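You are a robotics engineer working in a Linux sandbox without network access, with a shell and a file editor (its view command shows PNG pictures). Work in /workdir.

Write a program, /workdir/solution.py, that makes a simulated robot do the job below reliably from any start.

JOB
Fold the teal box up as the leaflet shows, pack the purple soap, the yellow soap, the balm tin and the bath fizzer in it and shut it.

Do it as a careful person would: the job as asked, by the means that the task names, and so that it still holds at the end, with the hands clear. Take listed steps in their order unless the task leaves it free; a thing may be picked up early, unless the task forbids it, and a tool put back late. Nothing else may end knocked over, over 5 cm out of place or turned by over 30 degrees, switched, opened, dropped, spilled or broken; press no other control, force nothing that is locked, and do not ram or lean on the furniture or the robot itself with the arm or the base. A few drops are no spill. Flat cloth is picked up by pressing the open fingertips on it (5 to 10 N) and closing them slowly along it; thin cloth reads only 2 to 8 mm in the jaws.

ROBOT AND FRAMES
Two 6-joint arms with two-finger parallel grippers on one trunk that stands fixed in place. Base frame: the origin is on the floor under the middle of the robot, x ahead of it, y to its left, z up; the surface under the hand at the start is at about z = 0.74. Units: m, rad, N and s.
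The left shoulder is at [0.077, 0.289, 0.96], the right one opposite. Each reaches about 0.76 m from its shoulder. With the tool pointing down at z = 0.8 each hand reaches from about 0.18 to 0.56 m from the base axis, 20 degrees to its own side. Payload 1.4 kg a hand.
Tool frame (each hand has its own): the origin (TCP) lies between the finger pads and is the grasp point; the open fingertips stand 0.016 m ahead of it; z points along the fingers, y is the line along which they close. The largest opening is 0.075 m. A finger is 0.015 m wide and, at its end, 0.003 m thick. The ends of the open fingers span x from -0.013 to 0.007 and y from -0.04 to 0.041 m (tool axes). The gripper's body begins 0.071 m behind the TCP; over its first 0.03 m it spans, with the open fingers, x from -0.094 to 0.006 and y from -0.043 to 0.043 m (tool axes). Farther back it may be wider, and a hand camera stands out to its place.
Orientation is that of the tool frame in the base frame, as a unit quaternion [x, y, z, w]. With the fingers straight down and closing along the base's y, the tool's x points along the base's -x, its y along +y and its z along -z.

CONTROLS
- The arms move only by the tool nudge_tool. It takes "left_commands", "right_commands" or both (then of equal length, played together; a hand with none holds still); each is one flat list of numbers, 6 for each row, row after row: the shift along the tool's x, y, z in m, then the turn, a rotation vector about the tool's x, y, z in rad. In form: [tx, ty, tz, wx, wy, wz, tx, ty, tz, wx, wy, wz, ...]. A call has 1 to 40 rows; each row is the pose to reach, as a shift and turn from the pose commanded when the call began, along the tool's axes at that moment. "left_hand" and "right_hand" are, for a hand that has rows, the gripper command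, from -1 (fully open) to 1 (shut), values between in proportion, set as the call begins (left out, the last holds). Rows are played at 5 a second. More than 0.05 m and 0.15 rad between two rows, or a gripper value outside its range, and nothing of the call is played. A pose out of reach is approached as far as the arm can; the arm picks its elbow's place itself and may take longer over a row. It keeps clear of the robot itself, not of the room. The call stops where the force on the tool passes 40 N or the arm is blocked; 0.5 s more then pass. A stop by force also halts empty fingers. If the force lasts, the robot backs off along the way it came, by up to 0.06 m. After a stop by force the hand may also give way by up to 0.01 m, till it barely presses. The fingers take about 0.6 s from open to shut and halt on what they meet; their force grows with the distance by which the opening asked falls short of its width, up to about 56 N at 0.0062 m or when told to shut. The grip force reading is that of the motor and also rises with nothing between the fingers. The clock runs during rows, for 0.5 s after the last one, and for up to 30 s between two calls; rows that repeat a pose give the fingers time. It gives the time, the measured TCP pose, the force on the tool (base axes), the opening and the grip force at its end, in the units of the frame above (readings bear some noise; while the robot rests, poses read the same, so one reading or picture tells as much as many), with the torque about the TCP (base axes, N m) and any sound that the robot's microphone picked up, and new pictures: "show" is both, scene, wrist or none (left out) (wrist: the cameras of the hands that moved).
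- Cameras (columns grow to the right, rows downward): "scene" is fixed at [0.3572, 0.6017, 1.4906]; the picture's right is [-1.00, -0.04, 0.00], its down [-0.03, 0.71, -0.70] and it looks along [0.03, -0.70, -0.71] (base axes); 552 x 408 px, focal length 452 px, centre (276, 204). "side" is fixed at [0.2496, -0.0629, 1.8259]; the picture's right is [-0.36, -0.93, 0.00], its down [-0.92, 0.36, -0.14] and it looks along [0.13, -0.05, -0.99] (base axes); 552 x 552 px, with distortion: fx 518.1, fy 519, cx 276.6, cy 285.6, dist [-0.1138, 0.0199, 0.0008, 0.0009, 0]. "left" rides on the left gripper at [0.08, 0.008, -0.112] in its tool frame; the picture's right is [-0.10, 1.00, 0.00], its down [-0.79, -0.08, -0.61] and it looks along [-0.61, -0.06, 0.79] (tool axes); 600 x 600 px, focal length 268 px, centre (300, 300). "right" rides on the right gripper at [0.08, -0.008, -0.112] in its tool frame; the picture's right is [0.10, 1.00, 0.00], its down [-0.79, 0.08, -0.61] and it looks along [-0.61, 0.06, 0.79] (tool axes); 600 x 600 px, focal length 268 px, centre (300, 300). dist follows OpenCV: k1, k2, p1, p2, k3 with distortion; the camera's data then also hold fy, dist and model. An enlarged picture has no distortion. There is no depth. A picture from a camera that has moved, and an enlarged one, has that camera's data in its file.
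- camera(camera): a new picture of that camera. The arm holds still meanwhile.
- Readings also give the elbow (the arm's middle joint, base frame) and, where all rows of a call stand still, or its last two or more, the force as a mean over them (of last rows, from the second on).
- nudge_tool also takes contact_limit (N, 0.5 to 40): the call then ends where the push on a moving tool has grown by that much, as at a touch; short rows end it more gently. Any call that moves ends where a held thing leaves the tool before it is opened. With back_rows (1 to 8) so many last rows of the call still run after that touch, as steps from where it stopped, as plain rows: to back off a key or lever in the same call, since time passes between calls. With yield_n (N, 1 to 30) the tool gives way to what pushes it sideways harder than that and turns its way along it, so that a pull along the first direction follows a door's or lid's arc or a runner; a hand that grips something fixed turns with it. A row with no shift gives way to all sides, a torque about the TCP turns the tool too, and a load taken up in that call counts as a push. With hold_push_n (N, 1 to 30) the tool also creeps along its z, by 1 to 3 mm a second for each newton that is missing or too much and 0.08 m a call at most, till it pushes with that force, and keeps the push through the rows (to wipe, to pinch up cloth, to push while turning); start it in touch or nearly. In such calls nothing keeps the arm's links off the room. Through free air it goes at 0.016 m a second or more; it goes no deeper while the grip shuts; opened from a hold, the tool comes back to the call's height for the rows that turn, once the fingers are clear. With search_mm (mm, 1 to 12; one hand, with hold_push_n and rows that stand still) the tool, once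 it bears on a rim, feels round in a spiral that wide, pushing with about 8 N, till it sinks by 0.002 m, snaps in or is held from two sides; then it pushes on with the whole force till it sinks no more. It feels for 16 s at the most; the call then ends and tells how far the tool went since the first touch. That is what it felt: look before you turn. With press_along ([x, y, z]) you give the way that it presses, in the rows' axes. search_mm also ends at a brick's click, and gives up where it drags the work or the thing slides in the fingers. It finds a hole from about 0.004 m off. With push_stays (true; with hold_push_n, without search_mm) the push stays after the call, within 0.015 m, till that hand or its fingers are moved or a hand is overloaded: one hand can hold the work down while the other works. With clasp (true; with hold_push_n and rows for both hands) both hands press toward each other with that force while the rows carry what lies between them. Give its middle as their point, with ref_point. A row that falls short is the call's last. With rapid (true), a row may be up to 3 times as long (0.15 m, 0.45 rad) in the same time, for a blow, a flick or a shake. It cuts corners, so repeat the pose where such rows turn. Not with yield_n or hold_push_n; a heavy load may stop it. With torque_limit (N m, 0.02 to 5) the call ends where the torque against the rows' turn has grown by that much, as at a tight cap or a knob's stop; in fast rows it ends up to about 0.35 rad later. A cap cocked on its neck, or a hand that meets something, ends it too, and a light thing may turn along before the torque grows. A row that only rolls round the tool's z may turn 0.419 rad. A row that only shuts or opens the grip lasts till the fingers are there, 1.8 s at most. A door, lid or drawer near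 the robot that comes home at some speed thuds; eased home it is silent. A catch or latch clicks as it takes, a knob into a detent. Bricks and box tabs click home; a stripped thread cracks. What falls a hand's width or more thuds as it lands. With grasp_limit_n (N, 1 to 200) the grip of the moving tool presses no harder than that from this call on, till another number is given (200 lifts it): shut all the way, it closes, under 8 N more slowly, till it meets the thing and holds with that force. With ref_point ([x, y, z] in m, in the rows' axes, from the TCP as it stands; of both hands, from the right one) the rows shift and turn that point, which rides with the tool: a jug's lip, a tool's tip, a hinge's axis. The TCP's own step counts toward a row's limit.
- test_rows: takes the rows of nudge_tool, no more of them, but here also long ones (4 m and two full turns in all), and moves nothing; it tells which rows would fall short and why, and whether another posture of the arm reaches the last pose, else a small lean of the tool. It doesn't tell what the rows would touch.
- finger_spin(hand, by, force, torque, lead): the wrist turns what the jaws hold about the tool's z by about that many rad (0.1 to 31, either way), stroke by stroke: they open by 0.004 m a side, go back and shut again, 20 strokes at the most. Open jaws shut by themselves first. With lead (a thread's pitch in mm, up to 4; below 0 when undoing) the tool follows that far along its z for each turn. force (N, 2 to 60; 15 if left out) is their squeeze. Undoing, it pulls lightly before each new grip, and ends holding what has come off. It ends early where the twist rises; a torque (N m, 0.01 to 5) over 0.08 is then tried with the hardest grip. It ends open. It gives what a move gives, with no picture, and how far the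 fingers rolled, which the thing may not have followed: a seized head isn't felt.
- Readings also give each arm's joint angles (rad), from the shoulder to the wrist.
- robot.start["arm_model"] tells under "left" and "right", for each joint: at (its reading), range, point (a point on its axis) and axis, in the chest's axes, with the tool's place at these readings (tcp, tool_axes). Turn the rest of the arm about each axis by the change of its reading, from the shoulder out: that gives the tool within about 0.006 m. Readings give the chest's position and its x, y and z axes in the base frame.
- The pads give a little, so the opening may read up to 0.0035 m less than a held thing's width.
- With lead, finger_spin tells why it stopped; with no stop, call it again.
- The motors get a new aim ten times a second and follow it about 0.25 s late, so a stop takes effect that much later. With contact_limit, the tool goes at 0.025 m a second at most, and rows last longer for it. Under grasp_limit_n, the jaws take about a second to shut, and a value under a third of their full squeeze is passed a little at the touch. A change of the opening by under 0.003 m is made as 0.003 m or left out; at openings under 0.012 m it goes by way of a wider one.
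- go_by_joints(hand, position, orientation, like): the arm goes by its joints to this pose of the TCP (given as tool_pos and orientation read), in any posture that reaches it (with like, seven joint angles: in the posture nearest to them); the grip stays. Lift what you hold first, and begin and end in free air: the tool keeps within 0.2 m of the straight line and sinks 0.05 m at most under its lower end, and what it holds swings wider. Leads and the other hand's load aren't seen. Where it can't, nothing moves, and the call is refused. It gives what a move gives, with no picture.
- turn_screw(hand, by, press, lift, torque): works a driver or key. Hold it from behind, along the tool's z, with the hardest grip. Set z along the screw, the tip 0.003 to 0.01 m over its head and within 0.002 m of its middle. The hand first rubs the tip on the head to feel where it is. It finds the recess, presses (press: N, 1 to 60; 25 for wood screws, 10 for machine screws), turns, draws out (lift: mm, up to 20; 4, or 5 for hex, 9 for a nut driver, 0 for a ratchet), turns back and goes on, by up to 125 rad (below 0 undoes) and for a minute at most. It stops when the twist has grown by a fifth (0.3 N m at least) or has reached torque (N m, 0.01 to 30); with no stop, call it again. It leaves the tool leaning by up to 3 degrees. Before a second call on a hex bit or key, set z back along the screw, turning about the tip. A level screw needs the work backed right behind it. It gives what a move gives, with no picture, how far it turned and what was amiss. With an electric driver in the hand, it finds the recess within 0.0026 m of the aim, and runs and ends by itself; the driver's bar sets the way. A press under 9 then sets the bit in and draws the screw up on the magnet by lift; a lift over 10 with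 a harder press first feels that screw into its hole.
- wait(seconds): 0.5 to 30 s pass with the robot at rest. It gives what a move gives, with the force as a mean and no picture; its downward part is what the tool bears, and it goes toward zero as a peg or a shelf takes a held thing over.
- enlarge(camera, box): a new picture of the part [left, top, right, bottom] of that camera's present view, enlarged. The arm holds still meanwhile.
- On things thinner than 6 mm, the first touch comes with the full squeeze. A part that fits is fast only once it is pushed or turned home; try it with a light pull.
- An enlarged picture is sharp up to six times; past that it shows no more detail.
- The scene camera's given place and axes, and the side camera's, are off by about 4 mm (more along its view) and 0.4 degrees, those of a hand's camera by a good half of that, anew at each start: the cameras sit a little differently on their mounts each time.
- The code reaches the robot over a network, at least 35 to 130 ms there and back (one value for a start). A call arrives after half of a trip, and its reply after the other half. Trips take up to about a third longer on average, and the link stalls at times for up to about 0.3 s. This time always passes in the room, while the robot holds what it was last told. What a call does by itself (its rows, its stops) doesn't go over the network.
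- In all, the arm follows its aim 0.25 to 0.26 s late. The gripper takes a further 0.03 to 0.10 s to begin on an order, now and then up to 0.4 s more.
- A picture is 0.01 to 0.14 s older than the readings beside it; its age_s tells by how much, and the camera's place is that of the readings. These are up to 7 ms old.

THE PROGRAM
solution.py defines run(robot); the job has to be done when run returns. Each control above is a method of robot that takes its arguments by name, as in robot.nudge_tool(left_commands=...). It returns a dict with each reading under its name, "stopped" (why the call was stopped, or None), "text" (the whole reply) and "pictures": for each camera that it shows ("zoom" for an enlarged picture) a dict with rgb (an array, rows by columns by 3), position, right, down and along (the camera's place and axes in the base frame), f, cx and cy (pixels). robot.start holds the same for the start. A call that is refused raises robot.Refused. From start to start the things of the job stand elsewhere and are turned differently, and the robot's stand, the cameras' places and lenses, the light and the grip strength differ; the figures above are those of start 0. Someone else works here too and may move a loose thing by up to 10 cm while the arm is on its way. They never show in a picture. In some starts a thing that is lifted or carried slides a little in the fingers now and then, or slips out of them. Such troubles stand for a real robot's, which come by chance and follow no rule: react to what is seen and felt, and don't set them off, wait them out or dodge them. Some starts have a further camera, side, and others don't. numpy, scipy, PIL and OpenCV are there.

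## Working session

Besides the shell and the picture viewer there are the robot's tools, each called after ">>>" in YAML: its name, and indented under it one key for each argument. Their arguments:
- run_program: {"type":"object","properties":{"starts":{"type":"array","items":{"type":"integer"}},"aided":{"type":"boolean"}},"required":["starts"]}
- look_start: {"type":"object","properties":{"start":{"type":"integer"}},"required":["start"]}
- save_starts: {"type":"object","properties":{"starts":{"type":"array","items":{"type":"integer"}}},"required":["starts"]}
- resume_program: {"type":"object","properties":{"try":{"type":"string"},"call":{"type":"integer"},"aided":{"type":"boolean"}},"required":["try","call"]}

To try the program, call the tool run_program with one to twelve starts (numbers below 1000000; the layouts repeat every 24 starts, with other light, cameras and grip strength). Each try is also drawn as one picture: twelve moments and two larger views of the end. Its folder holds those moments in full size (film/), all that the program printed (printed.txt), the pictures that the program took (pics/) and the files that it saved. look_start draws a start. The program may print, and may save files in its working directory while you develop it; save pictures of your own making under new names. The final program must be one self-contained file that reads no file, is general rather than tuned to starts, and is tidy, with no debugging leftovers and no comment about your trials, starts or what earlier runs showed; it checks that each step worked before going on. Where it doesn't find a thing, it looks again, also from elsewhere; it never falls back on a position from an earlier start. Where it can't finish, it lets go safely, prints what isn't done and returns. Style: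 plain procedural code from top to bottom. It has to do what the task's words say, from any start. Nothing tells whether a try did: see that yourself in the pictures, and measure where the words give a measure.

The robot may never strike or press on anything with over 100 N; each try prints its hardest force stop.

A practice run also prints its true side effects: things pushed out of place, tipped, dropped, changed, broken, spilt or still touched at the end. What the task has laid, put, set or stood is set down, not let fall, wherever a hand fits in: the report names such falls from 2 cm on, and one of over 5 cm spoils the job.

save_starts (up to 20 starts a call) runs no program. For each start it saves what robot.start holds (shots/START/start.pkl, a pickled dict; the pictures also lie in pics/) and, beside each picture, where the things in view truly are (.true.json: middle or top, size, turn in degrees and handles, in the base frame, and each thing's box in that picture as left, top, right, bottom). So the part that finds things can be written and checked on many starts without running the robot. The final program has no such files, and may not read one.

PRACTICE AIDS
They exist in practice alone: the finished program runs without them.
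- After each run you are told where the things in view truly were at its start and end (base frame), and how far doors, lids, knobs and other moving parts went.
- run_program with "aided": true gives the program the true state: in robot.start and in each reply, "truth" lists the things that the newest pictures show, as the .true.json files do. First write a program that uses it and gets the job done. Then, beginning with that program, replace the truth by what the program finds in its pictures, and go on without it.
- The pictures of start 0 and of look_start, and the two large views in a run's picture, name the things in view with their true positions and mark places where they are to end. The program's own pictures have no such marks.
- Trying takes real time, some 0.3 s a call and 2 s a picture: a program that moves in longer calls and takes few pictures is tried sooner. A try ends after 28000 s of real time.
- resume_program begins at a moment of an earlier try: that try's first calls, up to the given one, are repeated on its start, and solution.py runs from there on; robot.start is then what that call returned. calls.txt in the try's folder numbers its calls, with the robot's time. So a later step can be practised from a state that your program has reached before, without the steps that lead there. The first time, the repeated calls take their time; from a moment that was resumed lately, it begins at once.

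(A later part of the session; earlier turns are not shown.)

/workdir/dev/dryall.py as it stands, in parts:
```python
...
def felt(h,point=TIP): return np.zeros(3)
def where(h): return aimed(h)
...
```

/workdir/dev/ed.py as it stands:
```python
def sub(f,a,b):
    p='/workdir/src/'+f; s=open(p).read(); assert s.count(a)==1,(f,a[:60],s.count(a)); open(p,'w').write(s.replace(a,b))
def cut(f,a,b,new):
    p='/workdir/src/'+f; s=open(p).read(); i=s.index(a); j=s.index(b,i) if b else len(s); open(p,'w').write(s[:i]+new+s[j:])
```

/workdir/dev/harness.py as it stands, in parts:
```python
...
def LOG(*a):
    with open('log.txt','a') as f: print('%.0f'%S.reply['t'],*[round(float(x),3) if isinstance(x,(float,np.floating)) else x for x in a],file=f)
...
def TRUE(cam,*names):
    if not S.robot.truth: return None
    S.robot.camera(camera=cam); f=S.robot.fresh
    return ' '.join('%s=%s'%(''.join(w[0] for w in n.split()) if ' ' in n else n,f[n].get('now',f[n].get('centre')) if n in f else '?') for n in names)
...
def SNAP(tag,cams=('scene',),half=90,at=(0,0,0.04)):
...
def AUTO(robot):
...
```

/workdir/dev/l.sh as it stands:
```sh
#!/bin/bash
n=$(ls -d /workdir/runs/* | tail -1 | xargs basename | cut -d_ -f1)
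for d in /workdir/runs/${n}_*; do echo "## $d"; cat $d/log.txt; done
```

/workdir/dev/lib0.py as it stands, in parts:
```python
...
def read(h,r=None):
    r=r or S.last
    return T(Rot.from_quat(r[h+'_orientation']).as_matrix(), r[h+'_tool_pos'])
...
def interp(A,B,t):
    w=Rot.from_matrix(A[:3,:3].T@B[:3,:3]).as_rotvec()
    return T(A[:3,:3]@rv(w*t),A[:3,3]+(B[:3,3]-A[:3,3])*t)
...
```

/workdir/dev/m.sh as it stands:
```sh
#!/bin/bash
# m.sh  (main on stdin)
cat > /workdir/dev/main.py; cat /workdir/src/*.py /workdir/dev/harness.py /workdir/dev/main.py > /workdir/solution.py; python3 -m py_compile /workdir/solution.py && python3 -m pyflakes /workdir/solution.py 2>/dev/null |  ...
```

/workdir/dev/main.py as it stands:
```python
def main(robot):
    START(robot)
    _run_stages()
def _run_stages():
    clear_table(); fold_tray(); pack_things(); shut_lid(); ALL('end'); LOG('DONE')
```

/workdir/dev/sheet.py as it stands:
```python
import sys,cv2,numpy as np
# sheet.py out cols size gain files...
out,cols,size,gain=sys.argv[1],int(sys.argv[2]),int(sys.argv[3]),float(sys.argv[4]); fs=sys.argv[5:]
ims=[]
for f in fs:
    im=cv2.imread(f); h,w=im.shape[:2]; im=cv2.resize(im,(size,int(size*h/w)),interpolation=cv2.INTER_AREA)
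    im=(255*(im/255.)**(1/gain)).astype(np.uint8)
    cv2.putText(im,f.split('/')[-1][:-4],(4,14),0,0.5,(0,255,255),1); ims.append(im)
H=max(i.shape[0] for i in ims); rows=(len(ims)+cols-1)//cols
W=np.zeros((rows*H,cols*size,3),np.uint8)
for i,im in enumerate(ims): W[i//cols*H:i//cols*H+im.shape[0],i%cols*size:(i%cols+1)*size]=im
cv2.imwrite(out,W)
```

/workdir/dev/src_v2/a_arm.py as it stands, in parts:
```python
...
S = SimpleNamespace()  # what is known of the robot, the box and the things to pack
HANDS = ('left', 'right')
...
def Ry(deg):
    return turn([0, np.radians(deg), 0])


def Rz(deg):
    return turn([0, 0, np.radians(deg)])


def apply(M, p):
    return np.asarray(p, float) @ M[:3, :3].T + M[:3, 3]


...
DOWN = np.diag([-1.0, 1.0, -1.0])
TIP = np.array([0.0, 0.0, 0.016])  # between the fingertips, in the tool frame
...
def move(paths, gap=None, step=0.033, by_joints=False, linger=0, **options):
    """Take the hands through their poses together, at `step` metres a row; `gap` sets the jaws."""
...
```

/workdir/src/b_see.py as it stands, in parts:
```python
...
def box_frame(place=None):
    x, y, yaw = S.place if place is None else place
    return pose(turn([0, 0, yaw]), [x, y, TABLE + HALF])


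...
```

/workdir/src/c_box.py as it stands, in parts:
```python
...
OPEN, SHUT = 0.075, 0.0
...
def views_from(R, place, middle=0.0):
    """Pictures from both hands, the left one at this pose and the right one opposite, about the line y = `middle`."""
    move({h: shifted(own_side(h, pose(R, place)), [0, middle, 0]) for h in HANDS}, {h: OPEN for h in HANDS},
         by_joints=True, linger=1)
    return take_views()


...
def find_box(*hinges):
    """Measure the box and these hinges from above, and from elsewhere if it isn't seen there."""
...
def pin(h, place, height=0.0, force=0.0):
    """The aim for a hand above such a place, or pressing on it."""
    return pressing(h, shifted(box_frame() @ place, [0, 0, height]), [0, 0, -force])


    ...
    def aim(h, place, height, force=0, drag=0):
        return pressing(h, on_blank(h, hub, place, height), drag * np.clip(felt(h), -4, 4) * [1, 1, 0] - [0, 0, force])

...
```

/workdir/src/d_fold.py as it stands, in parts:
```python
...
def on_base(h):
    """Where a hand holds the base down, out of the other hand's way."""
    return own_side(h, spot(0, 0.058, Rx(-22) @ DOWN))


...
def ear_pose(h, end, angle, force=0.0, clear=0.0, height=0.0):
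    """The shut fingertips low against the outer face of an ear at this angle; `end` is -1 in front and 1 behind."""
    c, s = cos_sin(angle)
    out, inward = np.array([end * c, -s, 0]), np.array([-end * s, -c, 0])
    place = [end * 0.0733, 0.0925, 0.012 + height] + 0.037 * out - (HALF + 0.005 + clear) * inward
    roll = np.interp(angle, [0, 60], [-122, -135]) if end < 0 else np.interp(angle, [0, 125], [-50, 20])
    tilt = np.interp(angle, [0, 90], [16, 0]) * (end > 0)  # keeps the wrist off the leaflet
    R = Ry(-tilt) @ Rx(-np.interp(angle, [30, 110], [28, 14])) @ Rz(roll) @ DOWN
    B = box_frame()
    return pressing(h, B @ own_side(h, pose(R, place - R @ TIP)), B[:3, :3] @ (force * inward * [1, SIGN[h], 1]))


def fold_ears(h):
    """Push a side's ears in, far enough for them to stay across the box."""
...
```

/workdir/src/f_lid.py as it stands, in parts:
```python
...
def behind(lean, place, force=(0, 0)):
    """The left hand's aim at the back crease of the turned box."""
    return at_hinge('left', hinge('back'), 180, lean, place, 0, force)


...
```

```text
truly, at the start (base frame, m): teal box middle [0.436, -0.015, 0.741], turned -96.0 degrees; purple soap middle [0.405, 0.209, 0.751], turned -13.0 degrees; teal box inside top [0.438, -0.015, 0.743], turned -96.0 degrees; yellow soap middle [0.422, -0.248, 0.751], turned -63.0 degrees; balm tin middle [0.595, 0.199, 0.75], turned 30.0 degrees; bath fizzer middle [0.31, -0.252, 0.752], turned 74.0 degrees; teal box right front ear middle [0.325, -0.117, 0.741], turned to -0.0 degrees (shut 90.0, open 0.0); teal box right side middle [0.424, -0.127, 0.741], turned to 0.0 degrees (shut 90.0, open 0.0); teal box front wall middle [0.338, -0.004, 0.741], turned to -0.0 degrees (shut 90.0, open 0.0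); teal box right back ear middle [0.521, -0.137, 0.741], turned to 0.0 degrees (shut 90.0, open 0.0); teal box wall top middle [0.314, -0.002, 0.741], turned to -0.0 degrees (shut 90.0, open 0.0); teal box inner wall middle [0.289, 0.001, 0.741], turned to 0.0 degrees (shut 90.0, open 0.0); teal box back wall middle [0.534, -0.025, 0.741], turned to -0.0 degrees (shut 90.0, open 0.0); teal box right lid wing middle [0.618, -0.138, 0.741], turned to 0.0 degrees (shut 90.0, open 0.0); teal box left front ear middle [0.348, 0.108, 0.741], turned to -0.0 degrees (shut 90.0, open 0.0); teal box left side middle [0.448, 0.098, 0.741], turned to 0.0 degrees (shut 90.0, open 0.0)
truly, at the end (base frame, m): teal box middle [0.37, -0.082, 0.741], turned -2.0 degrees; purple soap middle [0.411, -0.04, 0.754], turned -2.0 degrees; teal box inside top [0.37, -0.08, 0.743], turned -2.0 degrees; yellow soap middle [0.405, -0.102, 0.754], turned -1.0 degrees; balm tin middle [0.333, -0.042, 0.753], turned 39.0 degrees; bath fizzer middle [0.326, -0.101, 0.755], turned 41.0 degrees; teal box wall top middle [0.367, -0.155, 0.785], turned to 89.9 degrees (shut 90.0, open 0.0); teal box left front ear middle [0.303, -0.153, 0.763], turned to 89.5 degrees (shut 90.0, open 0.0); teal box left lid wing middle [0.285, -0.074, 0.768], turned to 96.2 degrees (shut 90.0, open 0.0); teal box lid middle [0.37, -0.075, 0.785], turned to 92.8 degrees (shut 90.0, open 0.0); teal box left side middle [0.278, -0.078, 0.763], turned to 89.6 degrees (shut 90.0, open 0.0); teal box lid flap middle [0.368, -0.147, 0.768], turned to 86.6 degrees (shut 90.0, open 0.0); teal box inner wall middle [0.367, -0.151, 0.763], turned to 89.2 degrees (shut 90.0, open 0.0); teal box front wall middle [0.367, -0.159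, 0.763], turned to 89.3 degrees (shut 90.0, open 0.0); teal box left back ear middle [0.305, -0.006, 0.763], turned to 89.3 degrees (shut 90.0, open 0.0); teal box back wall middle [0.373, -0.004, 0.763], turned to 87.1 degrees (shut 90.0, open 0.0)
truly, parts that move: teal box right front ear turns from 90 (shut) to 0 (open) degrees: -0 at the start, -3 to 164 on the way, 89.5 at the end; teal box right side turns from 90 (shut) to 0 (open) degrees: 0 at the start, 0 to 135.8 on the way, 89.2 at the end; teal box front wall turns from 90 (shut) to 0 (open) degrees: -0 at the start, -0 to 90.1 on the way, 89.3 at the end; teal box right back ear turns from 90 (shut) to 0 (open) degrees: 0 at the start, -3 to 144.5 on the way, 89.3 at the end; teal box wall top turns from 90 (shut) to 0 (open) degrees: -0 at the start, -0 to 97.4 on the way, 89.9 at the end; teal box inner wall turns from 90 (shut) to 0 (open) degrees: 0 at the start, 0 to 108.8 on the way, 89.2 at the end; teal box back wall turns from 90 (shut) to 0 (open) degrees: -0 at the start, -1.1 to 90.7 on the way, 87.1 at the end; teal box right lid wing turns from 90 (shut) to 0 (open) degrees: 0 at the start, 0 to 169.5 on the way, 99 at the end

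start 79: the program ran to its end; ended at 922 s after 655 calls; force stops 0; side effects: none; picture: runs/141_start79/film.png
truly, at the start (base frame, m): teal box middle [0.338, -0.02, 0.741], turned -121.0 degrees; purple soap middle [0.295, 0.186, 0.751], turned -87.0 degrees; teal box inside top [0.339, -0.021, 0.743], turned -121.0 degrees; yellow soap middle [0.467, -0.314, 0.751], turned 113.0 degrees; balm tin middle [0.441, 0.221, 0.75], turned -100.0 degrees; bath fizzer middle [0.371, -0.275, 0.752], turned 64.0 degrees; teal box inner wall middle [0.211, 0.056, 0.741], turned to 0.0 degrees (shut 90.0, open 0.0); teal box wall top middle [0.232, 0.043, 0.741], turned to -0.0 degrees (shut 90.0, open 0.0); teal box left front ear middle [0.31, 0.128, 0.741], turned to -0.0 degrees (shut 90.0, open 0.0); teal box right side middle [0.279, -0.117, 0.741], turned to 0.0 degrees (shut 90.0, open 0.0); teal box front wall middle [0.253, 0.031, 0.741], turned to -0.0 degrees (shut 90.0, open 0.0); teal box right back ear middle [0.363, -0.167, 0.741], turned to 0.0 degrees (shut 90.0, open 0.0); teal box right front ear middle [0.193, -0.065, 0.741], turned to -0.0 degrees (shut 90.0, open 0.0); teal box left side middle [0.396, 0.077, 0.741], turned to 0.0 degrees (shut 90.0, open 0.0); teal box back wall middle [0.422, -0.071, 0.741], turned to -0.0 degrees (shut 90.0, open 0.0); teal box right lid wing middle [0.451, -0.209, 0.741], turned to 0.0 degrees (shut 90.0, open 0.0)
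truly, at the end (base frame, m): teal box middle [0.377, -0.079, 0.741], turned 0.0 degrees; purple soap middle [0.415, -0.04, 0.754], turned 0.0 degrees; teal box inside top [0.377, -0.078, 0.743], turned 0.0 degrees; yellow soap middle [0.334, -0.098, 0.754], turned 180.0 degrees; balm tin middle [0.34, -0.041, 0.753], turned -75.0 degrees; bath fizzer middle [0.412, -0.1, 0.755], turned 48.0 degrees; teal box wall top middle [0.378, -0.153, 0.784], turned to 91.1 degrees (shut 90.0, open 0.0); teal box left front ear middle [0.313, -0.153, 0.763], turned to 89.5 degrees (shut 90.0, open 0.0); teal box left lid wing middle [0.293, -0.075, 0.768], turned to 98.0 degrees (shut 90.0, open 0.0); teal box lid middle [0.377, -0.072, 0.785], turned to 92.8 degrees (shut 90.0, open 0.0); teal box left side middle [0.286, -0.08, 0.763], turned to 89.4 degrees (shut 90.0, open 0.0); teal box lid flap middle [0.378, -0.145, 0.767], turned to 86.6 degrees (shut 90.0, open 0.0); teal box inner wall middle [0.378, -0.149, 0.763], turned to 88.0 degrees (shut 90.0, open 0.0); teal box front wall middle [0.378, -0.156, 0.763], turned to 89.3 degrees (shut 90.0, open 0.0); teal box left back ear middle [0.31, -0.006, 0.763], turned to 89.3 degrees (shut 90.0, open 0.0); teal box right front ear middle [0.442, -0.153, 0.763], turned to 89.5 degrees (shut 90.0, open 0.0)
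truly, parts that move: teal box inner wall turns from 90 (shut) to 0 (open) degrees: 0 at the start, 0 to 109.6 on the way, 88 at the end; teal box wall top turns from 90 (shut) to 0 (open) degrees: -0 at the start, -0 to 98.1 on the way, 91.1 at the end; teal box left front ear turns from 90 (shut) to 0 (open) degrees: -0 at the start, -2.2 to 149 on the way, 89.5 at the end; teal box right side turns from 90 (shut) to 0 (open) degrees: 0 at the start, 0 to 135.3 on the way, 89.4 at the end; teal box front wall turns from 90 (shut) to 0 (open) degrees: -0 at the start, -0 to 91 on the way, 89.3 at the end; teal box right back ear turns from 90 (shut) to 0 (open) degrees: 0 at the start, -2 to 154.2 on the way, 89.3 at the end; teal box right front ear turns from 90 (shut) to 0 (open) degrees: -0 at the start, -2 to 154.4 on the way, 89.5 at the end; teal box left side turns from 90 (shut) to 0 (open) degrees: 0 at the start, 0 to 135.4 on the way, 89.4 at the end

start 80: the program ran to its end; ended at 912 s after 666 calls; force stops 0; side effects: none; picture: runs/141_start80/film.png
truly, at the start (base frame, m): teal box middle [0.383, 0.05, 0.741], turned -90.0 degrees; purple soap middle [0.28, 0.381, 0.751], turned 131.0 degrees; teal box inside top [0.385, 0.05, 0.743], turned -90.0 degrees; yellow soap middle [0.314, -0.124, 0.751], turned 79.0 degrees; balm tin middle [0.337, 0.262, 0.75], turned 87.0 degrees; bath fizzer middle [0.252, -0.205, 0.752], turned 98.0 degrees; teal box right front ear middle [0.283, -0.063, 0.741], turned to -0.0 degrees (shut 90.0, open 0.0); teal box wall top middle [0.26, 0.05, 0.741], turned to -0.0 degrees (shut 90.0, open 0.0); teal box front wall middle [0.285, 0.05, 0.741], turned to -0.0 degrees (shut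 90.0, open 0.0); teal box inner wall middle [0.236, 0.05, 0.741], turned to 0.0 degrees (shut 90.0, open 0.0); teal box left front ear middle [0.283, 0.163, 0.741], turned to -0.0 degrees (shut 90.0, open 0.0); teal box left side middle [0.383, 0.163, 0.741], turned to 0.0 degrees (shut 90.0, open 0.0); teal box right side middle [0.383, -0.063, 0.741], turned to 0.0 degrees (shut 90.0, open 0.0); teal box left back ear middle [0.481, 0.163, 0.741], turned to 0.0 degrees (shut 90.0, open 0.0); teal box right back ear middle [0.481, -0.063, 0.741], turned to 0.0 degrees (shut 90.0, open 0.0); teal box back wall middle [0.482, 0.05, 0.741], turned to -0.0 degrees (shut 90.0, open 0.0)
truly, at the end (base frame, m): teal box middle [0.374, -0.084, 0.741], turned -2.0 degrees; purple soap middle [0.335, -0.045, 0.754], turned 176.0 degrees; teal box inside top [0.374, -0.082, 0.743], turned -2.0 degrees; yellow soap middle [0.405, -0.103, 0.754], turned -2.0 degrees; balm tin middle [0.412, -0.045, 0.753], turned 98.0 degrees; bath fizzer middle [0.333, -0.102, 0.755], turned 66.0 degrees; teal box wall top middle [0.371, -0.157, 0.785], turned to 89.2 degrees (shut 90.0, open 0.0); teal box left front ear middle [0.306, -0.155, 0.763], turned to 89.5 degrees (shut 90.0, open 0.0); teal box left lid wing middle [0.289, -0.076, 0.768], turned to 97.2 degrees (shut 90.0, open 0.0); teal box lid middle [0.374, -0.077, 0.784], turned to 93.2 degrees (shut 90.0, open 0.0); teal box left side middle [0.282, -0.08, 0.763], turned to 89.2 degrees (shut 90.0, open 0.0); teal box lid flap middle [0.371, -0.149, 0.767], turned to 86.3 degrees (shut 90.0, open 0.0); teal box inner wall middle [0.371, -0.153, 0.763], turned to 89.9 degrees (shut 90.0, open 0.0); teal box front wall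 middle [0.371, -0.161, 0.763], turned to 89.3 degrees (shut 90.0, open 0.0); teal box left back ear middle [0.309, -0.008, 0.763], turned to 89.3 degrees (shut 90.0, open 0.0); teal box right front ear middle [0.435, -0.16, 0.763], turned to 89.5 degrees (shut 90.0, open 0.0)
truly, parts that move: teal box right front ear turns from 90 (shut) to 0 (open) degrees: -0 at the start, -2.4 to 159.7 on the way, 89.5 at the end; teal box wall top turns from 90 (shut) to 0 (open) degrees: -0 at the start, -0 to 97.6 on the way, 89.2 at the end; teal box front wall turns from 90 (shut) to 0 (open) degrees: -0 at the start, -0 to 90.1 on the way, 89.3 at the end; teal box inner wall turns from 90 (shut) to 0 (open) degrees: 0 at the start, 0 to 108.6 on the way, 89.9 at the end; teal box left front ear turns from 90 (shut) to 0 (open) degrees: -0 at the start, -2.8 to 145.7 on the way, 89.5 at the end; teal box left side turns from 90 (shut) to 0 (open) degrees: 0 at the start, 0 to 135.7 on the way, 89.2 at the end; teal box right side turns from 90 (shut) to 0 (open) degrees: 0 at the start, 0 to 135.5 on the way, 89.2 at the end; teal box left back ear turns from 90 (shut) to 0 (open) degrees: 0 at the start, -2.8 to 148.9 on the way, 89.3 at the end
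```

```bash
cd /workdir; for s in 47 71 74 76 77; do echo "#### $s"; grep "!!\|calibrated\|Failed:" runs/141_start$s/log.txt | grep -v "LOOK True\|heard: click" | cut -c1-150; done; for s in 36 72 73 75 78 79 80; do echo "## $s"; grep "!!" runs/141_start$s/log.txt | grep -v "LOOK True\|heard: click" | cut -c1-120; done
```

```text
#### 47
21 calibrated [ 0.3965  0.138  -0.0518] 1.0 116.0
141 calibrated [0.3855 0.0835 0.0429] 1.0 157.5
334 !!FAILED fold_ears ['right'] the right ears do not stay in
475 !!STOP 335 stopped in row 2 (right hand): the force on the tool passed its limit at 40 N (the readings are from after the stop); the commanded pos
476 !!FAILED lock_front [] a move was cut short
507 !!FAILED lock_front [] the inner wall is not between the fingers
556 !!FAILED lock_front [] the inner wall is not between the fingers
606 !!FAILED lock_front [] the inner wall is not between the fingers
<run_path>.Failed: the inner wall is not between the fingers
#### 71
21 calibrated [0.3983 0.1415 0.1025] 0.98 18.5
21 calibrated [0.5397 0.1302 3.1171] 0.997 32.5
21 !!FAILED find_blank [] the flat box was not found
50 calibrated [0.3995 0.1408 0.2707] 0.96 10.5
50 calibrated [0.5375 0.1372 3.1354] 0.996 31.0
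50 !!FAILED find_blank [] the flat box was not found
78 calibrated [ 0.3948  0.1376 -0.0534] 1.0 126.5
198 calibrated [0.3835 0.0798 0.0424] 1.0 152.5
232 !!STOP 214 stopped in row 4 (left hand): the force on the tool passed its limit at 40 N (the readings are from after the stop); the commanded pose
233 !!FAILED crease_side ['right'] a move was cut short
398 !!FAILED fold_ears ['right'] the right ears do not stay in
895 !!FAILED crease_back [] the back wall could not be creased
930 !!FAILED crease_back [] the back wall could not be creased
964 !!FAILED crease_back [] the back wall could not be creased
1014 !!FAILED crease_back [] the back wall could not be creased
<run_path>.Failed: the back wall could not be creased
#### 74
22 calibrated [ 0.33    0.0292 -0.0586] 1.0 158.0
56 !!STOP 50 stopped in row 8 (right hand): the held thing left the tool; the commanded pose is now the measured one []
59 !!FAILED park ['yellow soap'] a move was cut short
70 !!FAILED park ['yellow soap'] the yellow soap is not where it was seen
180 calibrated [ 0.3868  0.0862 -0.0091] 1.0 160.0
385 !!FAILED fold_ears ['right'] the right ears do not stay in
720 !!FAILED fold_flap ['right wing'] the right wing does not go over
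940 !!FAILED crease_back [] the back wall could not be creased
976 !!FAILED crease_back [] the back wall could not be creased
1028 !!FAILED crease_back [] the back wall could not be creased
1064 !!FAILED crease_back [] the back wall could not be creased
<run_path>.Failed: the back wall could not be creased
#### 76
21 calibrated [ 0.4563 -0.0544 -0.1954] 1.0 153.0
168 calibrated [0.3769 0.0872 0.0214] 1.0 147.0
520 !!FAILED lock_front [] the inner wall is not between the fingers
584 !!FAILED lock_front [] the inner wall is not between the fingers
648 !!FAILED lock_front [] the inner wall is not between the fingers
794 !!FAILED lock_front [] the front wall does not stay up
<run_path>.Failed: the front wall does not stay up
#### 77
21 calibrated [ 0.3119  0.0376 -0.3894] 1.0 142.0
166 calibrated [ 0.3706  0.0798 -0.0283] 1.0 155.0
182 !!STOP 152 stopped in row 2 (left hand): the force on the tool passed its limit at 40 N (the readings are from after the stop); the commanded pose
183 !!FAILED crease_side ['left'] a move was cut short
390 !!FAILED fold_ears ['right'] the right ears do not stay in
479 !!FAILED crease_front [] the front wall could not be creased
910 !!FAILED crease_back [] the back wall could not be creased
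947 !!FAILED crease_back [] the back wall could not be creased
998 !!FAILED crease_back [] the back wall could not be creased
1034 !!FAILED crease_back [] the back wall could not be creased
<run_path>.Failed: the back wall could not be creased
## 36
29 !!UNSEEN bath fizzer
38 !!FAILED park ['bath fizzer'] the bath fizzer is not where it was seen
676 !!FAILED fold_flap ['right wing'] the right wing does not go over
## 72
528 !!STOP 360 stopped in row 9 (right hand): the held thing left the tool; the commanded pose is now the measured one [
531 !!FAILED pack ['bath fizzer'] a move was cut short
542 !!FAILED pack ['bath fizzer'] the bath fizzer is not where it was seen
## 73
660 !!FAILED fold_flap ['right wing'] the right wing does not stay in
772 !!LOOK False 0 [59] call 532
772 !!FAILED fold_flap ['tuck'] the box was lost from sight
## 75
## 78
73 !!FAILED park ['purple soap'] the purple soap is not where it was seen
80 !!FAILED park ['purple soap'] the purple soap is not where it was seen
537 !!STOP 391 stopped in row 7 (right hand): the held thing left the tool; the commanded pose is now the measured one [
540 !!FAILED pack ['bath fizzer'] a move was cut short
550 !!FAILED pack ['bath fizzer'] the bath fizzer is not where it was seen
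699 !!FAILED fold_flap ['right wing'] the right wing does not go over
822 !!FAILED fold_flap ['left wing'] the left wing does not stay in
## 79
## 80
```

```bash
cd /workdir; for s in 47 71 74 77; do echo "#### $s"; grep -A8 "checkpoint fold_side" runs/141_start$s/log.txt | cut -c1-190;  grep -B4 "checkpoint fold_ears" runs/141_start$s/log.txt | cut -c1-190; done; echo; sed -n '/checkpoint crease_front/,/FAILED lock/p' runs/141_start76/log.txt | cut -c1-190
```

```text
#### 47
232 == checkpoint fold_side call 197
235 found [0.3865 0.0833 0.0434] {'left side': 83, 'left back ear': -3, 'left front ear': -4}
284 found [0.3861 0.0839 0.0414] {'left side': 75, 'left back ear': 88, 'left front ear': 85}
284 ears lbe=86.8 lfe=85.7 ls=73.5 rbe=-1.4 rfe=-1.4 rs=79.7 [[0.392, 0.093, 0.742], -85.0, 0]
285 found [0.386  0.0839 0.0412] {'right side': 81, 'right back ear': 0, 'right front ear': -2}
334 found [0.3858 0.0877 0.0315] {'right side': 80, 'right back ear': 85, 'right front ear': 22}
334 ears lbe=86.7 lfe=85.6 ls=73.5 rbe=42.7 rfe=19.7 rs=79.8 [[0.392, 0.097, 0.742], -86.0, 0]
334 !!FAILED fold_ears ['right'] the right ears do not stay in
338 found [0.3858 0.0879 0.0322] {'right side': 81, 'right back ear': 85, 'right front ear': 22}
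334 !!FAILED fold_ears ['right'] the right ears do not stay in
338 found [0.3858 0.0879 0.0322] {'right side': 81, 'right back ear': 85, 'right front ear': 22}
368 found [0.386  0.0876 0.0323] {'right side': 74, 'right back ear': 85, 'right front ear': 87}
368 ears lbe=86.7 lfe=85.6 ls=73.5 rbe=42.7 rfe=88.3 rs=72.6 [[0.392, 0.097, 0.742], -86.0, 0]
368 == checkpoint fold_ears call 262
#### 71
296 == checkpoint fold_side call 264
298 found [0.3854 0.0795 0.0417] {'left side': 84, 'left back ear': 2, 'left front ear': -1}
348 found [0.385  0.0806 0.0388] {'left side': 75, 'left back ear': 90, 'left front ear': 77}
348 ears lbe=86.7 lfe=85.3 ls=73.5 rbe=-1.2 rfe=-1.2 rs=79.4 [[0.391, 0.089, 0.742], -85.0, 0]
349 found [0.3848 0.0805 0.0386] {'right side': 80, 'right back ear': 0, 'right front ear': -1}
398 found [0.3833 0.0844 0.0183] {'right side': 82, 'right back ear': 85, 'right front ear': 21}
398 ears lbe=86.6 lfe=85.2 ls=73.5 rbe=42.9 rfe=18.6 rs=80.2 [[0.389, 0.093, 0.742], -87.0, 0]
398 !!FAILED fold_ears ['right'] the right ears do not stay in
403 found [0.3829 0.084  0.0191] {'right side': 82, 'right back ear': 85, 'right front ear': 21}
398 !!FAILED fold_ears ['right'] the right ears do not stay in
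403 found [0.3829 0.084  0.0191] {'right side': 82, 'right back ear': 85, 'right front ear': 21}
432 found [0.3833 0.0835 0.0195] {'right side': 74, 'right back ear': 85, 'right front ear': 86}
432 ears lbe=86.6 lfe=85.2 ls=73.5 rbe=42.9 rfe=88.9 rs=72.4 [[0.389, 0.092, 0.742], -87.0, 0]
432 == checkpoint fold_ears call 329
#### 74
281 == checkpoint fold_side call 224
283 found [0.3924 0.0731 0.0249] {'left side': 84, 'left back ear': 0, 'left front ear': -1}
333 found [0.3926 0.0743 0.0224] {'left side': 76, 'left back ear': 88, 'left front ear': 81}
333 ears lbe=85.7 lfe=82.4 ls=74.3 rbe=-1.3 rfe=-1.3 rs=79.8 [[0.395, 0.085, 0.742], -87.0, 0]
335 found [0.3925 0.074  0.0223] {'right side': 81, 'right back ear': 0, 'right front ear': -2}
385 found [0.3926 0.0771 0.0072] {'right side': 81, 'right back ear': 85, 'right front ear': 21}
385 ears lbe=85.6 lfe=82.3 ls=74.3 rbe=42.9 rfe=18.9 rs=80.0 [[0.395, 0.088, 0.742], -88.0, 0]
385 !!FAILED fold_ears ['right'] the right ears do not stay in
390 found [0.3929 0.0777 0.008 ] {'right side': 81, 'right back ear': 85, 'right front ear': 21}
385 !!FAILED fold_ears ['right'] the right ears do not stay in
390 found [0.3929 0.0777 0.008 ] {'right side': 81, 'right back ear': 85, 'right front ear': 21}
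420 found [0.3928 0.0774 0.0075] {'right side': 74, 'right back ear': 85, 'right front ear': 87}
420 ears lbe=85.6 lfe=82.3 ls=74.3 rbe=42.9 rfe=87.9 rs=72.3 [[0.395, 0.088, 0.742], -88.0, 0]
420 == checkpoint fold_ears call 289
#### 77
286 == checkpoint fold_side call 237
289 found [ 0.373   0.0904 -0.0482] {'left side': 83, 'left back ear': -1, 'left front ear': -2}
340 found [ 0.3731  0.0911 -0.049 ] {'left side': 73, 'left back ear': 86, 'left front ear': 85}
340 ears lbe=85.6 lfe=85.7 ls=73.2 rbe=-0.9 rfe=-0.9 rs=80.7 [[0.372, 0.09, 0.742], -93.0, 0]
341 found [ 0.3732  0.0911 -0.0484] {'right side': 81, 'right back ear': 0, 'right front ear': -2}
390 found [ 0.3774  0.0946 -0.0265] {'right side': 82, 'right back ear': 85, 'right front ear': 24}
390 ears lbe=85.5 lfe=85.6 ls=73.2 rbe=61.3 rfe=21.6 rs=80.9 [[0.376, 0.094, 0.742], -92.0, 0]
390 !!FAILED fold_ears ['right'] the right ears do not stay in
395 found [ 0.3774  0.0946 -0.0267] {'right side': 82, 'right back ear': 85, 'right front ear': 24}
390 !!FAILED fold_ears ['right'] the right ears do not stay in
395 found [ 0.3774  0.0946 -0.0267] {'right side': 82, 'right back ear': 85, 'right front ear': 24}
425 found [ 0.3774  0.0944 -0.0266] {'right side': 73, 'right back ear': 85, 'right front ear': 86}
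425 ears lbe=85.5 lfe=85.6 ls=73.2 rbe=61.3 rfe=91.7 rs=71.8 [[0.376, 0.094, 0.742], -92.0, 0]
425 == checkpoint fold_ears call 302

435 == checkpoint crease_front call 303
436 found [ 0.3812 -0.0633  1.591 ] {'front': 7, 'top': 10}
447 gripped 0.002 fw=52.3 wt=2.4 iw=0.5 [0.0253 0.0353]
452 bent fw=44.0 wt=14.3 iw=40.2
454 lowered fw=2.9 wt=21.3 iw=80.0 [0.0444 0.0024]
458 bent fw=2.9 wt=21.3 iw=80.1
469 found [ 0.3813 -0.0631  1.592 ] {'front': 18, 'top': 53}
469 top fw=19.5 iw=45.0 lbe=85.8 lfe=84.7 ls=78.8 rfe=93.8 wt=9.1 [[0.375, -0.068, 0.742], -1.0, 0]
469 == checkpoint crease_top call 328
470 found [ 0.3812 -0.0629  1.592 ] {'front': 17, 'top': 46, 'inner': 8}
478 up 0.05 fw=73.3 wt=12.7 iw=54.3 ls=78.7 rs=80.4 lfe=85.3 rfe=93.8 [0.005 0.049] [ 0.3  3.4 -1.7]
481 over 0.05 fw=91.4 wt=14.4 iw=59.1 ls=78.5 rs=80.4 lfe=95.1 rfe=96.4 [-0.0271  0.053 ] [ 0.1  2.1 -2.4]
485 flat 0.05 fw=91.3 wt=18.3 iw=84.0 ls=79.3 rs=80.3 lfe=94.3 rfe=95.5 [-0.0271  0.0422] [ -0.3  -1.1 -11.1]
487 eased 0.05 fw=91.3 wt=17.4 iw=72.4 ls=79.5 rs=80.3 lfe=94.6 rfe=95.3 [-0.0282  0.0472] [-0.1  1.  -2.1]
490 bent 0.05 fw=90.9 wt=20.7 iw=99.7 ls=81.4 rs=81.7 lfe=92.1 rfe=92.2 [-0.0258  0.0358] [ -0.6  -1.7 -15.3]
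492 eased 0.05 fw=90.7 wt=14.1 iw=74.4 ls=81.7 rs=80.5 lfe=91.4 rfe=92.2 [-0.03    0.0481] [ 0.1  0.8 -1.1]
495 bent 0.05 fw=90.8 wt=20.9 iw=102.5 ls=82.0 rs=81.8 lfe=91.9 rfe=91.9 [-0.0272  0.0333] [ -0.5  -1.9 -14.1]
498 eased 0.05 fw=87.3 wt=13.1 iw=75.1 ls=80.7 rs=80.5 lfe=89.0 rfe=91.9 [-0.0317  0.05  ] [ 0.3  0.5 -0.6]
501 bent 0.05 fw=90.7 wt=20.9 iw=108.0 ls=82.7 rs=82.8 lfe=91.5 rfe=91.5 [-0.0297  0.0287] [ -0.5  -2.4 -11.7]
506 down 0.05 fw=89.4 wt=20.6 iw=117.8 ls=84.5 rs=84.5 lfe=89.5 rfe=89.5 [-0.0335 -0.0029] [ 0.1 -4.9 -6.3]
509 pinched 0.033 fw=88.7 wt=6.0 iw=125.4 ls=85.2 rs=85.2 lfe=89.3 rfe=89.3 [-0.0305  0.0024] [ 0.3 -1.   1.3]
513 pinched 0.041 fw=78.1 wt=6.7 iw=103.5 ls=82.2 rs=82.4 lfe=87.2 rfe=88.5 [-0.0331  0.005 ] [ 0.1 -0.   2. ]
517 pinched 0.037 fw=78.1 wt=6.3 iw=73.5 ls=80.2 rs=80.5 lfe=86.8 rfe=88.9 [-0.0292  0.0038] [0.1 0.2 1.1]
520 pinched 0.002 fw=90.7 wt=1.2 iw=3.1 ls=79.6 rs=80.4 lfe=90.7 rfe=94.5 [-0.0035  0.0131] [-0.1  1.4 -4.8]
520 !!FAILED lock_front [] the inner wall is not between the fingers
```

```bash
cd /workdir; dev/m.sh <<'EOF'
def main(robot):
    AUTO(robot)
    h,g='right','left'
    find_box('right side')
    hold = on_base(g)
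    move({g: pin(g, hold, 0.07)}, {g: SHUT, h: SHUT}, by_joints=True)
    move({g: [pin(g, hold, 0.015), pin(g, hold), pin(g, hold, 0, 15)]}, step=0.015)
    def T(tag): LOG(tag, TRUE('scene','right side','right back ear','right front ear','box'), apply(np.linalg.inv(box_frame())@where(h),TIP), felt(h).round(1), np.degrees(S.reply['right_joint angles']).round(), np.degrees(S.aim[h]).round())
    for end in (1,-1):
        move({h: ear_pose(h, end, 0, 0, 0.02, 0.06)}, by_joints=True)
        move({h: ear_pose(h, end, 0, 0, 0.02)}, step=0.02); T('start')
        for angle in (0, 12, 25, 40, 55, 70, 85, 100, 115, 138):
            move({h: ear_pose(h, end, angle, np.interp(angle, [0, 25, 55], [1, 2.5, 1]))}, step=0.016); T(angle)
            if angle in (25,55,85,138): SNAP('%d_%d'%(end,angle),('scene','right'),60)
        move({h: [ear_pose(h, end, angle, 0, 0.003) for angle in (115, 95, 75)] + [ear_pose(h, end, 65, 0, 0.008, 0.06)]}, step=0.02); T('off')
EOF
python3 dev/sheet.py /tmp/s.png 2 600 1.5 $(ls runs/141_start74/pics/*.png | awk -F/ '{n=substr($4,1,3)+0; if(n>=306 && n<=325) print}' | head -4)
```

```text
(no output)
```

>>> resume_program:
  try: "141_start74"
  call: 224
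  aided: true

```text
start 74: the program ran to its end; ended at 332 s after 71 calls; force stops 0; side effects: gift box is still touched; picture: runs/142_start74/film.png
truly, at the start (base frame, m): teal box middle [0.337, 0.037, 0.741], turned -92.0 degrees; purple soap middle [0.291, 0.367, 0.751], turned -171.0 degrees; teal box inside top [0.339, 0.037, 0.743], turned -92.0 degrees; yellow soap middle [0.244, -0.247, 0.751], turned -47.0 degrees; balm tin middle [0.493, 0.247, 0.75], turned -131.0 degrees; bath fizzer middle [0.365, -0.213, 0.752], turned -140.0 degrees; teal box right front ear middle [0.234, -0.073, 0.741], turned to -0.0 degrees (shut 90.0, open 0.0); teal box right side middle [0.334, -0.076, 0.741], turned to 0.0 degrees (shut 90.0, open 0.0); teal box left side middle [0.34, 0.15, 0.741], turned to 0.0 degrees (shut 90.0, open 0.0); teal box left front ear middle [0.24, 0.153, 0.741], turned to -0.0 degrees (shut 90.0, open 0.0); teal box front wall middle [0.239, 0.04, 0.741], turned to -0.0 degrees (shut 90.0, open 0.0); teal box wall top middle [0.214, 0.041, 0.741], turned to -0.0 degrees (shut 90.0, open 0.0); teal box inner wall middle [0.19, 0.041, 0.741], turned to 0.0 degrees (shut 90.0, open 0.0); teal box left back ear middle [0.438, 0.147, 0.741], turned to 0.0 degrees (shut 90.0, open 0.0); teal box right back ear middle [0.431, -0.078, 0.741], turned to 0.0 degrees (shut 90.0, open 0.0); teal box back wall middle [0.435, 0.034, 0.741], turned to -0.0 degrees (shut 90.0, open 0.0)
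truly, at the end (base frame, m): teal box middle [0.398, 0.088, 0.741], turned -86.0 degrees; purple soap middle [0.329, 0.449, 0.751], turned -148.0 degrees; teal box inside top [0.4, 0.088, 0.743], turned -86.0 degrees; yellow soap middle [0.352, -0.353, 0.751], turned 2.0 degrees; balm tin middle [0.421, 0.45, 0.75], turned -96.0 degrees; bath fizzer middle [0.352, -0.454, 0.752], turned 180.0 degrees; teal box left side middle [0.391, 0.183, 0.763], turned to 80.9 degrees (shut 90.0, open 0.0); teal box right front ear middle [0.306, -0.003, 0.764], turned to 22.7 degrees (shut 90.0, open 0.0); teal box left front ear middle [0.291, 0.176, 0.763], turned to -0.8 degrees (shut 90.0, open 0.0); teal box left back ear middle [0.489, 0.19, 0.763], turned to -0.9 degrees (shut 90.0, open 0.0); teal box front wall middle [0.3, 0.081, 0.742], turned to 0.0 degrees (shut 90.0, open 0.0); teal box wall top middle [0.275, 0.08, 0.742], turned to 0.0 degrees (shut 90.0, open 0.0); teal box inner wall middle [0.251, 0.078, 0.742], turned to 0.0 degrees (shut 90.0, open 0.0); teal box back wall middle [0.496, 0.095, 0.741], turned to 0.0 degrees (shut 90.0, open 0.0); teal box right side middle [0.405, -0.007, 0.763], turned to 80.0 degrees (shut 90.0, open 0.0); teal box right back ear middle [0.491, 0.018, 0.766], turned to 52.5 degrees (shut 90.0, open 0.0)
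truly, parts that move: teal box right front ear turns from 90 (shut) to 0 (open) degrees: -0 at the start, -1.9 to 45.8 on the way, 22.7 at the end; teal box right side turns from 90 (shut) to 0 (open) degrees: 0 at the start, 0 to 135.2 on the way, 80 at the end; teal box left side turns from 90 (shut) to 0 (open) degrees: 0 at the start, 0 to 137 on the way, 80.9 at the end; teal box left front ear turns from 90 (shut) to 0 (open) degrees: -0 at the start, -5.4 to -0 on the way, -0.8 at the end; teal box front wall turns from 90 (shut) to 0 (open) degrees: -0 at the start, -0 to 0.3 on the way, 0 at the end; teal box wall top turns from 90 (shut) to 0 (open) degrees: -0 at the start, -0 to -0 on the way, 0 at the end; teal box inner wall turns from 90 (shut) to 0 (open) degrees: 0 at the start, 0 to 0 on the way, 0 at the end; teal box left back ear turns from 90 (shut) to 0 (open) degrees: 0 at the start, -5.4 to 0.1 on the way, -0.9 at the end
```

View /tmp/s.png

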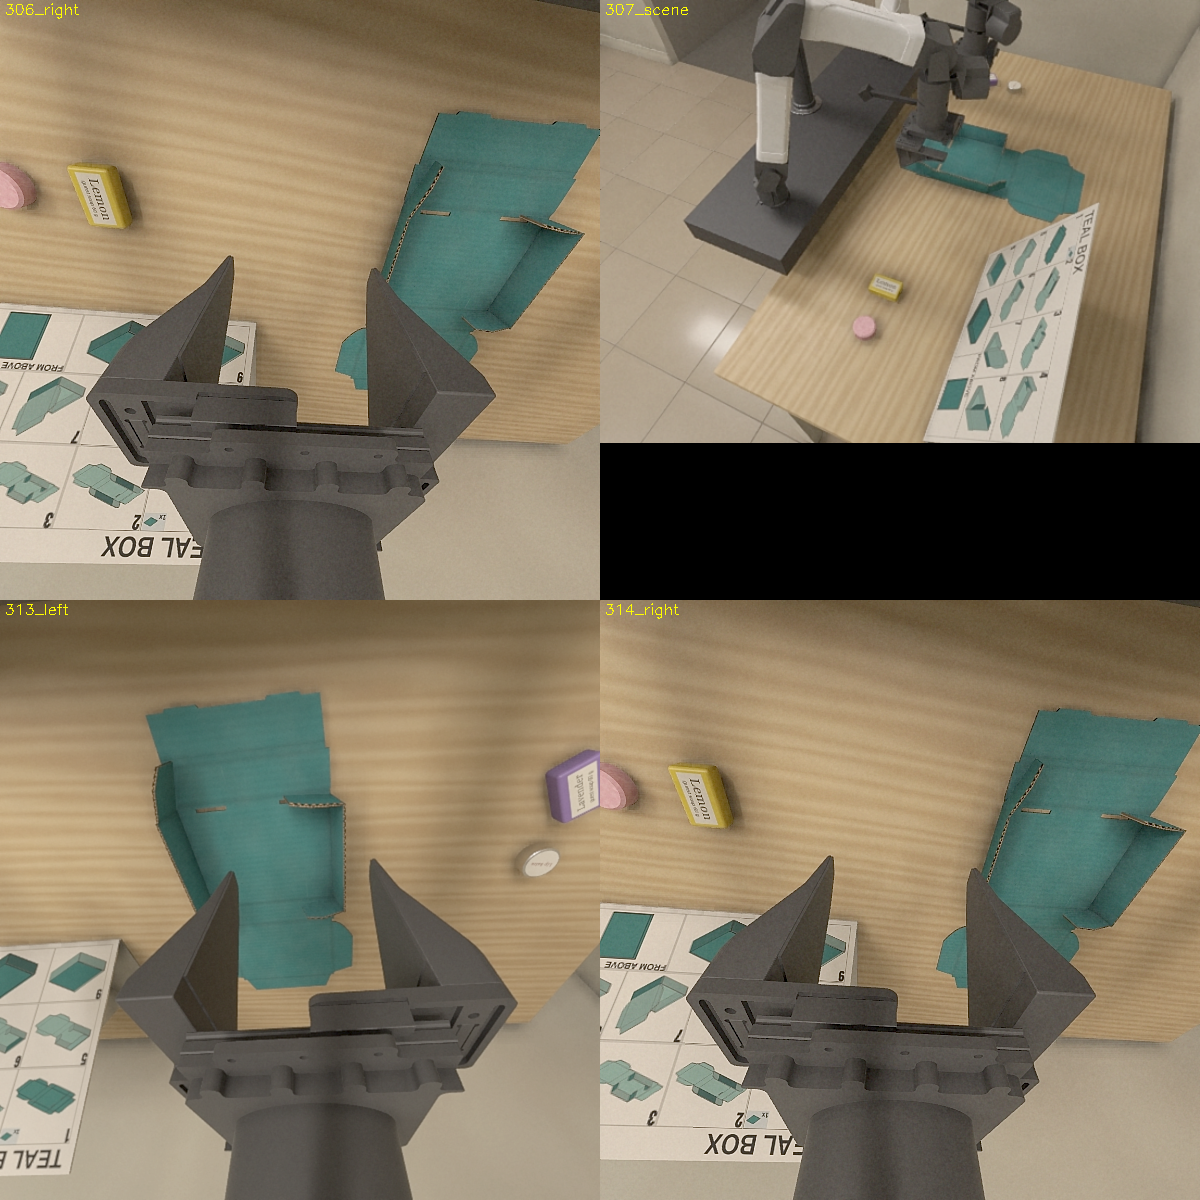

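```bash
cd /workdir; dev/l.sh | cut -c1-220
```

```text
## /workdir/runs/142_start74
281 ## from [(np.float64(0.0006708203932499186), '141_start74/ck_fold_side'), (np.float64(0.023186634080866516), '141_start36/ck_fold_side'), (np.float64(0.028741607470703524), '141_start76/ck_fold_side')]
283 found [0.3923 0.0724 0.0255] {'right side': 81}
292 start rs=79.8 rbe=-1.3 rfe=? box=[0.396, 0.085, 0.741] [ 0.1102 -0.1196  0.0123] [ 0.1  0.2 -0.2] [ 27.  49.   0.  86.  14.  71. -25.] [ 27.  49.  86.  14.  71. -25.]
293 0 rs=81.7 rbe=12.4 rfe=? box=[0.396, 0.085, 0.741] [ 0.109  -0.094   0.0131] [-0.   0.1  0.1] [ 30.  51.   0.  83.  15.  71. -22.] [ 30.  51.  83.  15.  71. -23.]
294 12 rs=89.7 rbe=14.8 rfe=? box=[0.396, 0.085, 0.741] [ 0.1064 -0.0855  0.0131] [ 0.2  1.  -0. ] [ 30.  54.   0.  77.  20.  70. -15.] [ 30.  54.  77.  19.  70. -15.]
296 25 rs=89.5 rbe=29.8 rfe=? box=[0.396, 0.085, 0.741] [ 0.1019 -0.0754  0.0135] [-0.8  0.7  0.3] [30. 56.  0. 72. 24. 69. -7.] [30. 57. 71. 24. 68. -7.]
298 40 rs=89.3 rbe=36.6 rfe=? box=[0.396, 0.085, 0.741] [ 0.1005 -0.072   0.0122] [-0.9  0.9  0.2] [30. 60.  0. 65. 31. 70.  1.] [31. 60. 64. 32. 69.  2.]
299 55 rs=89.7 rbe=53.5 rfe=? box=[0.396, 0.085, 0.741] [ 0.0995 -0.0688  0.0121] [-1.   1.   0.2] [31. 63.  0. 57. 38. 73. 10.] [31. 64. 57. 39. 71. 11.]
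301 70 rs=92.6 rbe=62.5 rfe=? box=[0.395, 0.085, 0.741] [ 0.0998 -0.0685  0.0108] [-2.2  1.4  0.2] [31. 67.  0. 51. 44. 75. 19.] [32. 67. 51. 46. 73. 20.]
303 85 rs=92.5 rbe=66.8 rfe=? box=[0.395, 0.085, 0.741] [ 0.1    -0.0709  0.011 ] [-3.3  2.3 -0.1] [31. 69.  0. 45. 50. 78. 28.] [32. 70. 46. 52. 74. 28.]
304 100 rs=92.3 rbe=84.3 rfe=? box=[0.395, 0.085, 0.741] [ 0.0891 -0.0682  0.01  ] [-3.5  1.6  0.7] [32. 68.  0. 48. 50. 80. 36.] [33. 69. 47. 53. 76. 37.]
306 115 rs=92.3 rbe=84.3 rfe=? box=[0.394, 0.085, 0.741] [ 0.0861 -0.0673  0.0096] [-4.4  0.8  1.5] [32. 65.  0. 54. 47. 82. 45.] [33. 65. 54. 51. 78. 45.]
308 138 rs=87.8 rbe=102.2 rfe=? box=[0.39, 0.085, 0.741] [ 0.0712 -0.0687  0.012 ] [-3.6 -0.1  0.7] [32. 60.  0. 64. 41. 81. 51.] [33. 60. 64. 45. 78. 51.]
311 off rs=76.1 rbe=52.6 rfe=? box=[0.39, 0.085, 0.741] [ 0.1017 -0.0667  0.069 ] [-0.1  0.1  0.6] [30. 64.  0. 42. 55. 73. 16.] [31. 64. 42. 55. 73. 16.]
317 start rs=76.1 rbe=52.6 rfe=-1.3 box=[0.39, 0.085, 0.741] [-0.1134 -0.1178  0.0104] [-0.6 -1.5  2.6] [ 47.  20.   0. 139.  -3.  70. -74.] [ 47.  20. 138.  -2.  70. -74.]
318 0 rs=80.4 rbe=52.6 rfe=10.0 box=[0.39, 0.085, 0.741] [-0.1121 -0.0935  0.0132] [ 0.1 -0.4  0.9] [ 50.  22.   0. 135.  -3.  71. -71.] [ 50.  22. 135.  -3.  71. -72.]
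319 12 rs=88.0 rbe=52.6 rfe=13.4 box=[0.39, 0.085, 0.741] [-0.11   -0.0856  0.0137] [-0.2  0.1  1.5] [ 51.  22.   0. 134.  -4.  72. -73.] [ 51.  22. 134.  -4.  71. -73.]
320 25 rs=88.7 rbe=52.6 rfe=29.6 box=[0.39, 0.085, 0.741] [-0.1057 -0.0758  0.0145] [-0.2  0.4  2.1] [ 52.  23.   0. 133.  -4.  72. -75.] [ 52.  23. 132.  -6.  71. -75.]
322 40 rs=87.6 rbe=52.6 rfe=42.1 box=[0.39, 0.085, 0.741] [-0.102  -0.0702  0.0149] [ 0.6  1.1 -0.3] [ 53.  25.   0. 130.  -1.  74. -78.] [ 53.  25. 129.  -2.  74. -78.]
323 55 rs=87.7 rbe=52.6 rfe=41.5 box=[0.39, 0.085, 0.741] [-0.1024 -0.0696  0.0105] [ 0.9  1.  -0.3] [ 54.  27.   0. 126.   5.  76. -80.] [ 54.  27. 125.   3.  76. -80.]
324 70 rs=91.8 rbe=52.6 rfe=44.4 box=[0.39, 0.085, 0.741] [-0.1009 -0.0691  0.008 ] [ 2.2  1.8 -1.1] [ 55.  29.   0. 121.  11.  77. -81.] [ 54.  29. 120.   8.  78. -81.]
325 85 rs=92.8 rbe=52.6 rfe=45.8 box=[0.39, 0.085, 0.741] [-0.1003 -0.0714  0.0077] [ 3.8  2.5 -2.9] [ 55.  31.   0. 116.  17.  78. -81.] [ 54.  32. 115.  13.  80. -82.]
327 100 rs=92.8 rbe=52.6 rfe=45.8 box=[0.391, 0.085, 0.741] [-0.1015 -0.0736  0.0075] [ 5.8  2.7 -4.3] [ 55.  34.   0. 112.  24.  78. -81.] [ 54.  34. 111.  18.  81. -82.]
328 115 rs=92.8 rbe=52.5 rfe=45.6 box=[0.393, 0.086, 0.741] [-0.0976 -0.0776  0.0076] [ 6.5  2.6 -4.8] [ 54.  35.   0. 108.  28.  79. -82.] [ 53.  36. 107.  21.  82. -83.]
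329 138 rs=92.9 rbe=52.5 rfe=41.8 box=[0.398, 0.088, 0.741] [-0.0816 -0.0865  0.0059] [ 5.4  2.3 -3.6] [ 52.  36.   0. 107.  29.  79. -84.] [ 51.  36. 106.  22.  82. -85.]
331 off rs=80.0 rbe=52.5 rfe=22.7 box=[0.398, 0.088, 0.741] [-0.105  -0.0685  0.0698] [0.1 0.3 0.1] [ 55.  18.   0. 121.  20.  77. -80.] [ 55.  18. 120.  20.  77. -80.]
```

```bash
cd /workdir; python3 - <<'E'
exec(open('/workdir/dev/ed.py').read())
sub('d_fold.py','''    """The shut fingertips low against the outer face of an ear at this angle; `end` is -1 in front and 1 behind."""
''','''    """The shut fingertips low against the outer face of an ear at this angle; `end` is -1 in front and 1 behind.

    They rise as the ear turns, so that their friction lifts it and doesn't jam it on the card beneath."""
''')
sub('d_fold.py',"0.0925, 0.012 + height]","0.0925, np.interp(angle, [20, 70], [0.012, 0.019]) + height]")
E
dev/m.sh <<'EOF'
def main(robot):
    AUTO(robot)
    for h in HANDS:
        try: fold_ears(h)
        except Failed as e: LOG('!!',e)
    for R,p in ((DOWN,(0.42,0.14,0.93)),(Ry(-20)@DOWN,(0.45,0.14,0.94)),(Rz(-50) @ DOWN, (0.33, 0.22, 0.95))):
        views_from(R,p,0.05); SNAP('v',HANDS)
EOF
grep "checkpoint fold_side" runs/141*/log.txt
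```

```text
runs/141_start36/log.txt:282 == checkpoint fold_side call 241
runs/141_start47/log.txt:232 == checkpoint fold_side call 197
runs/141_start71/log.txt:296 == checkpoint fold_side call 264
runs/141_start72/log.txt:262 == checkpoint fold_side call 203
runs/141_start73/log.txt:228 == checkpoint fold_side call 185
runs/141_start74/log.txt:281 == checkpoint fold_side call 224
runs/141_start75/log.txt:255 == checkpoint fold_side call 201
runs/141_start76/log.txt:280 == checkpoint fold_side call 230
runs/141_start77/log.txt:286 == checkpoint fold_side call 237
runs/141_start78/log.txt:275 == checkpoint fold_side call 229
runs/141_start79/log.txt:258 == checkpoint fold_side call 201
runs/141_start80/log.txt:248 == checkpoint fold_side call 201
```

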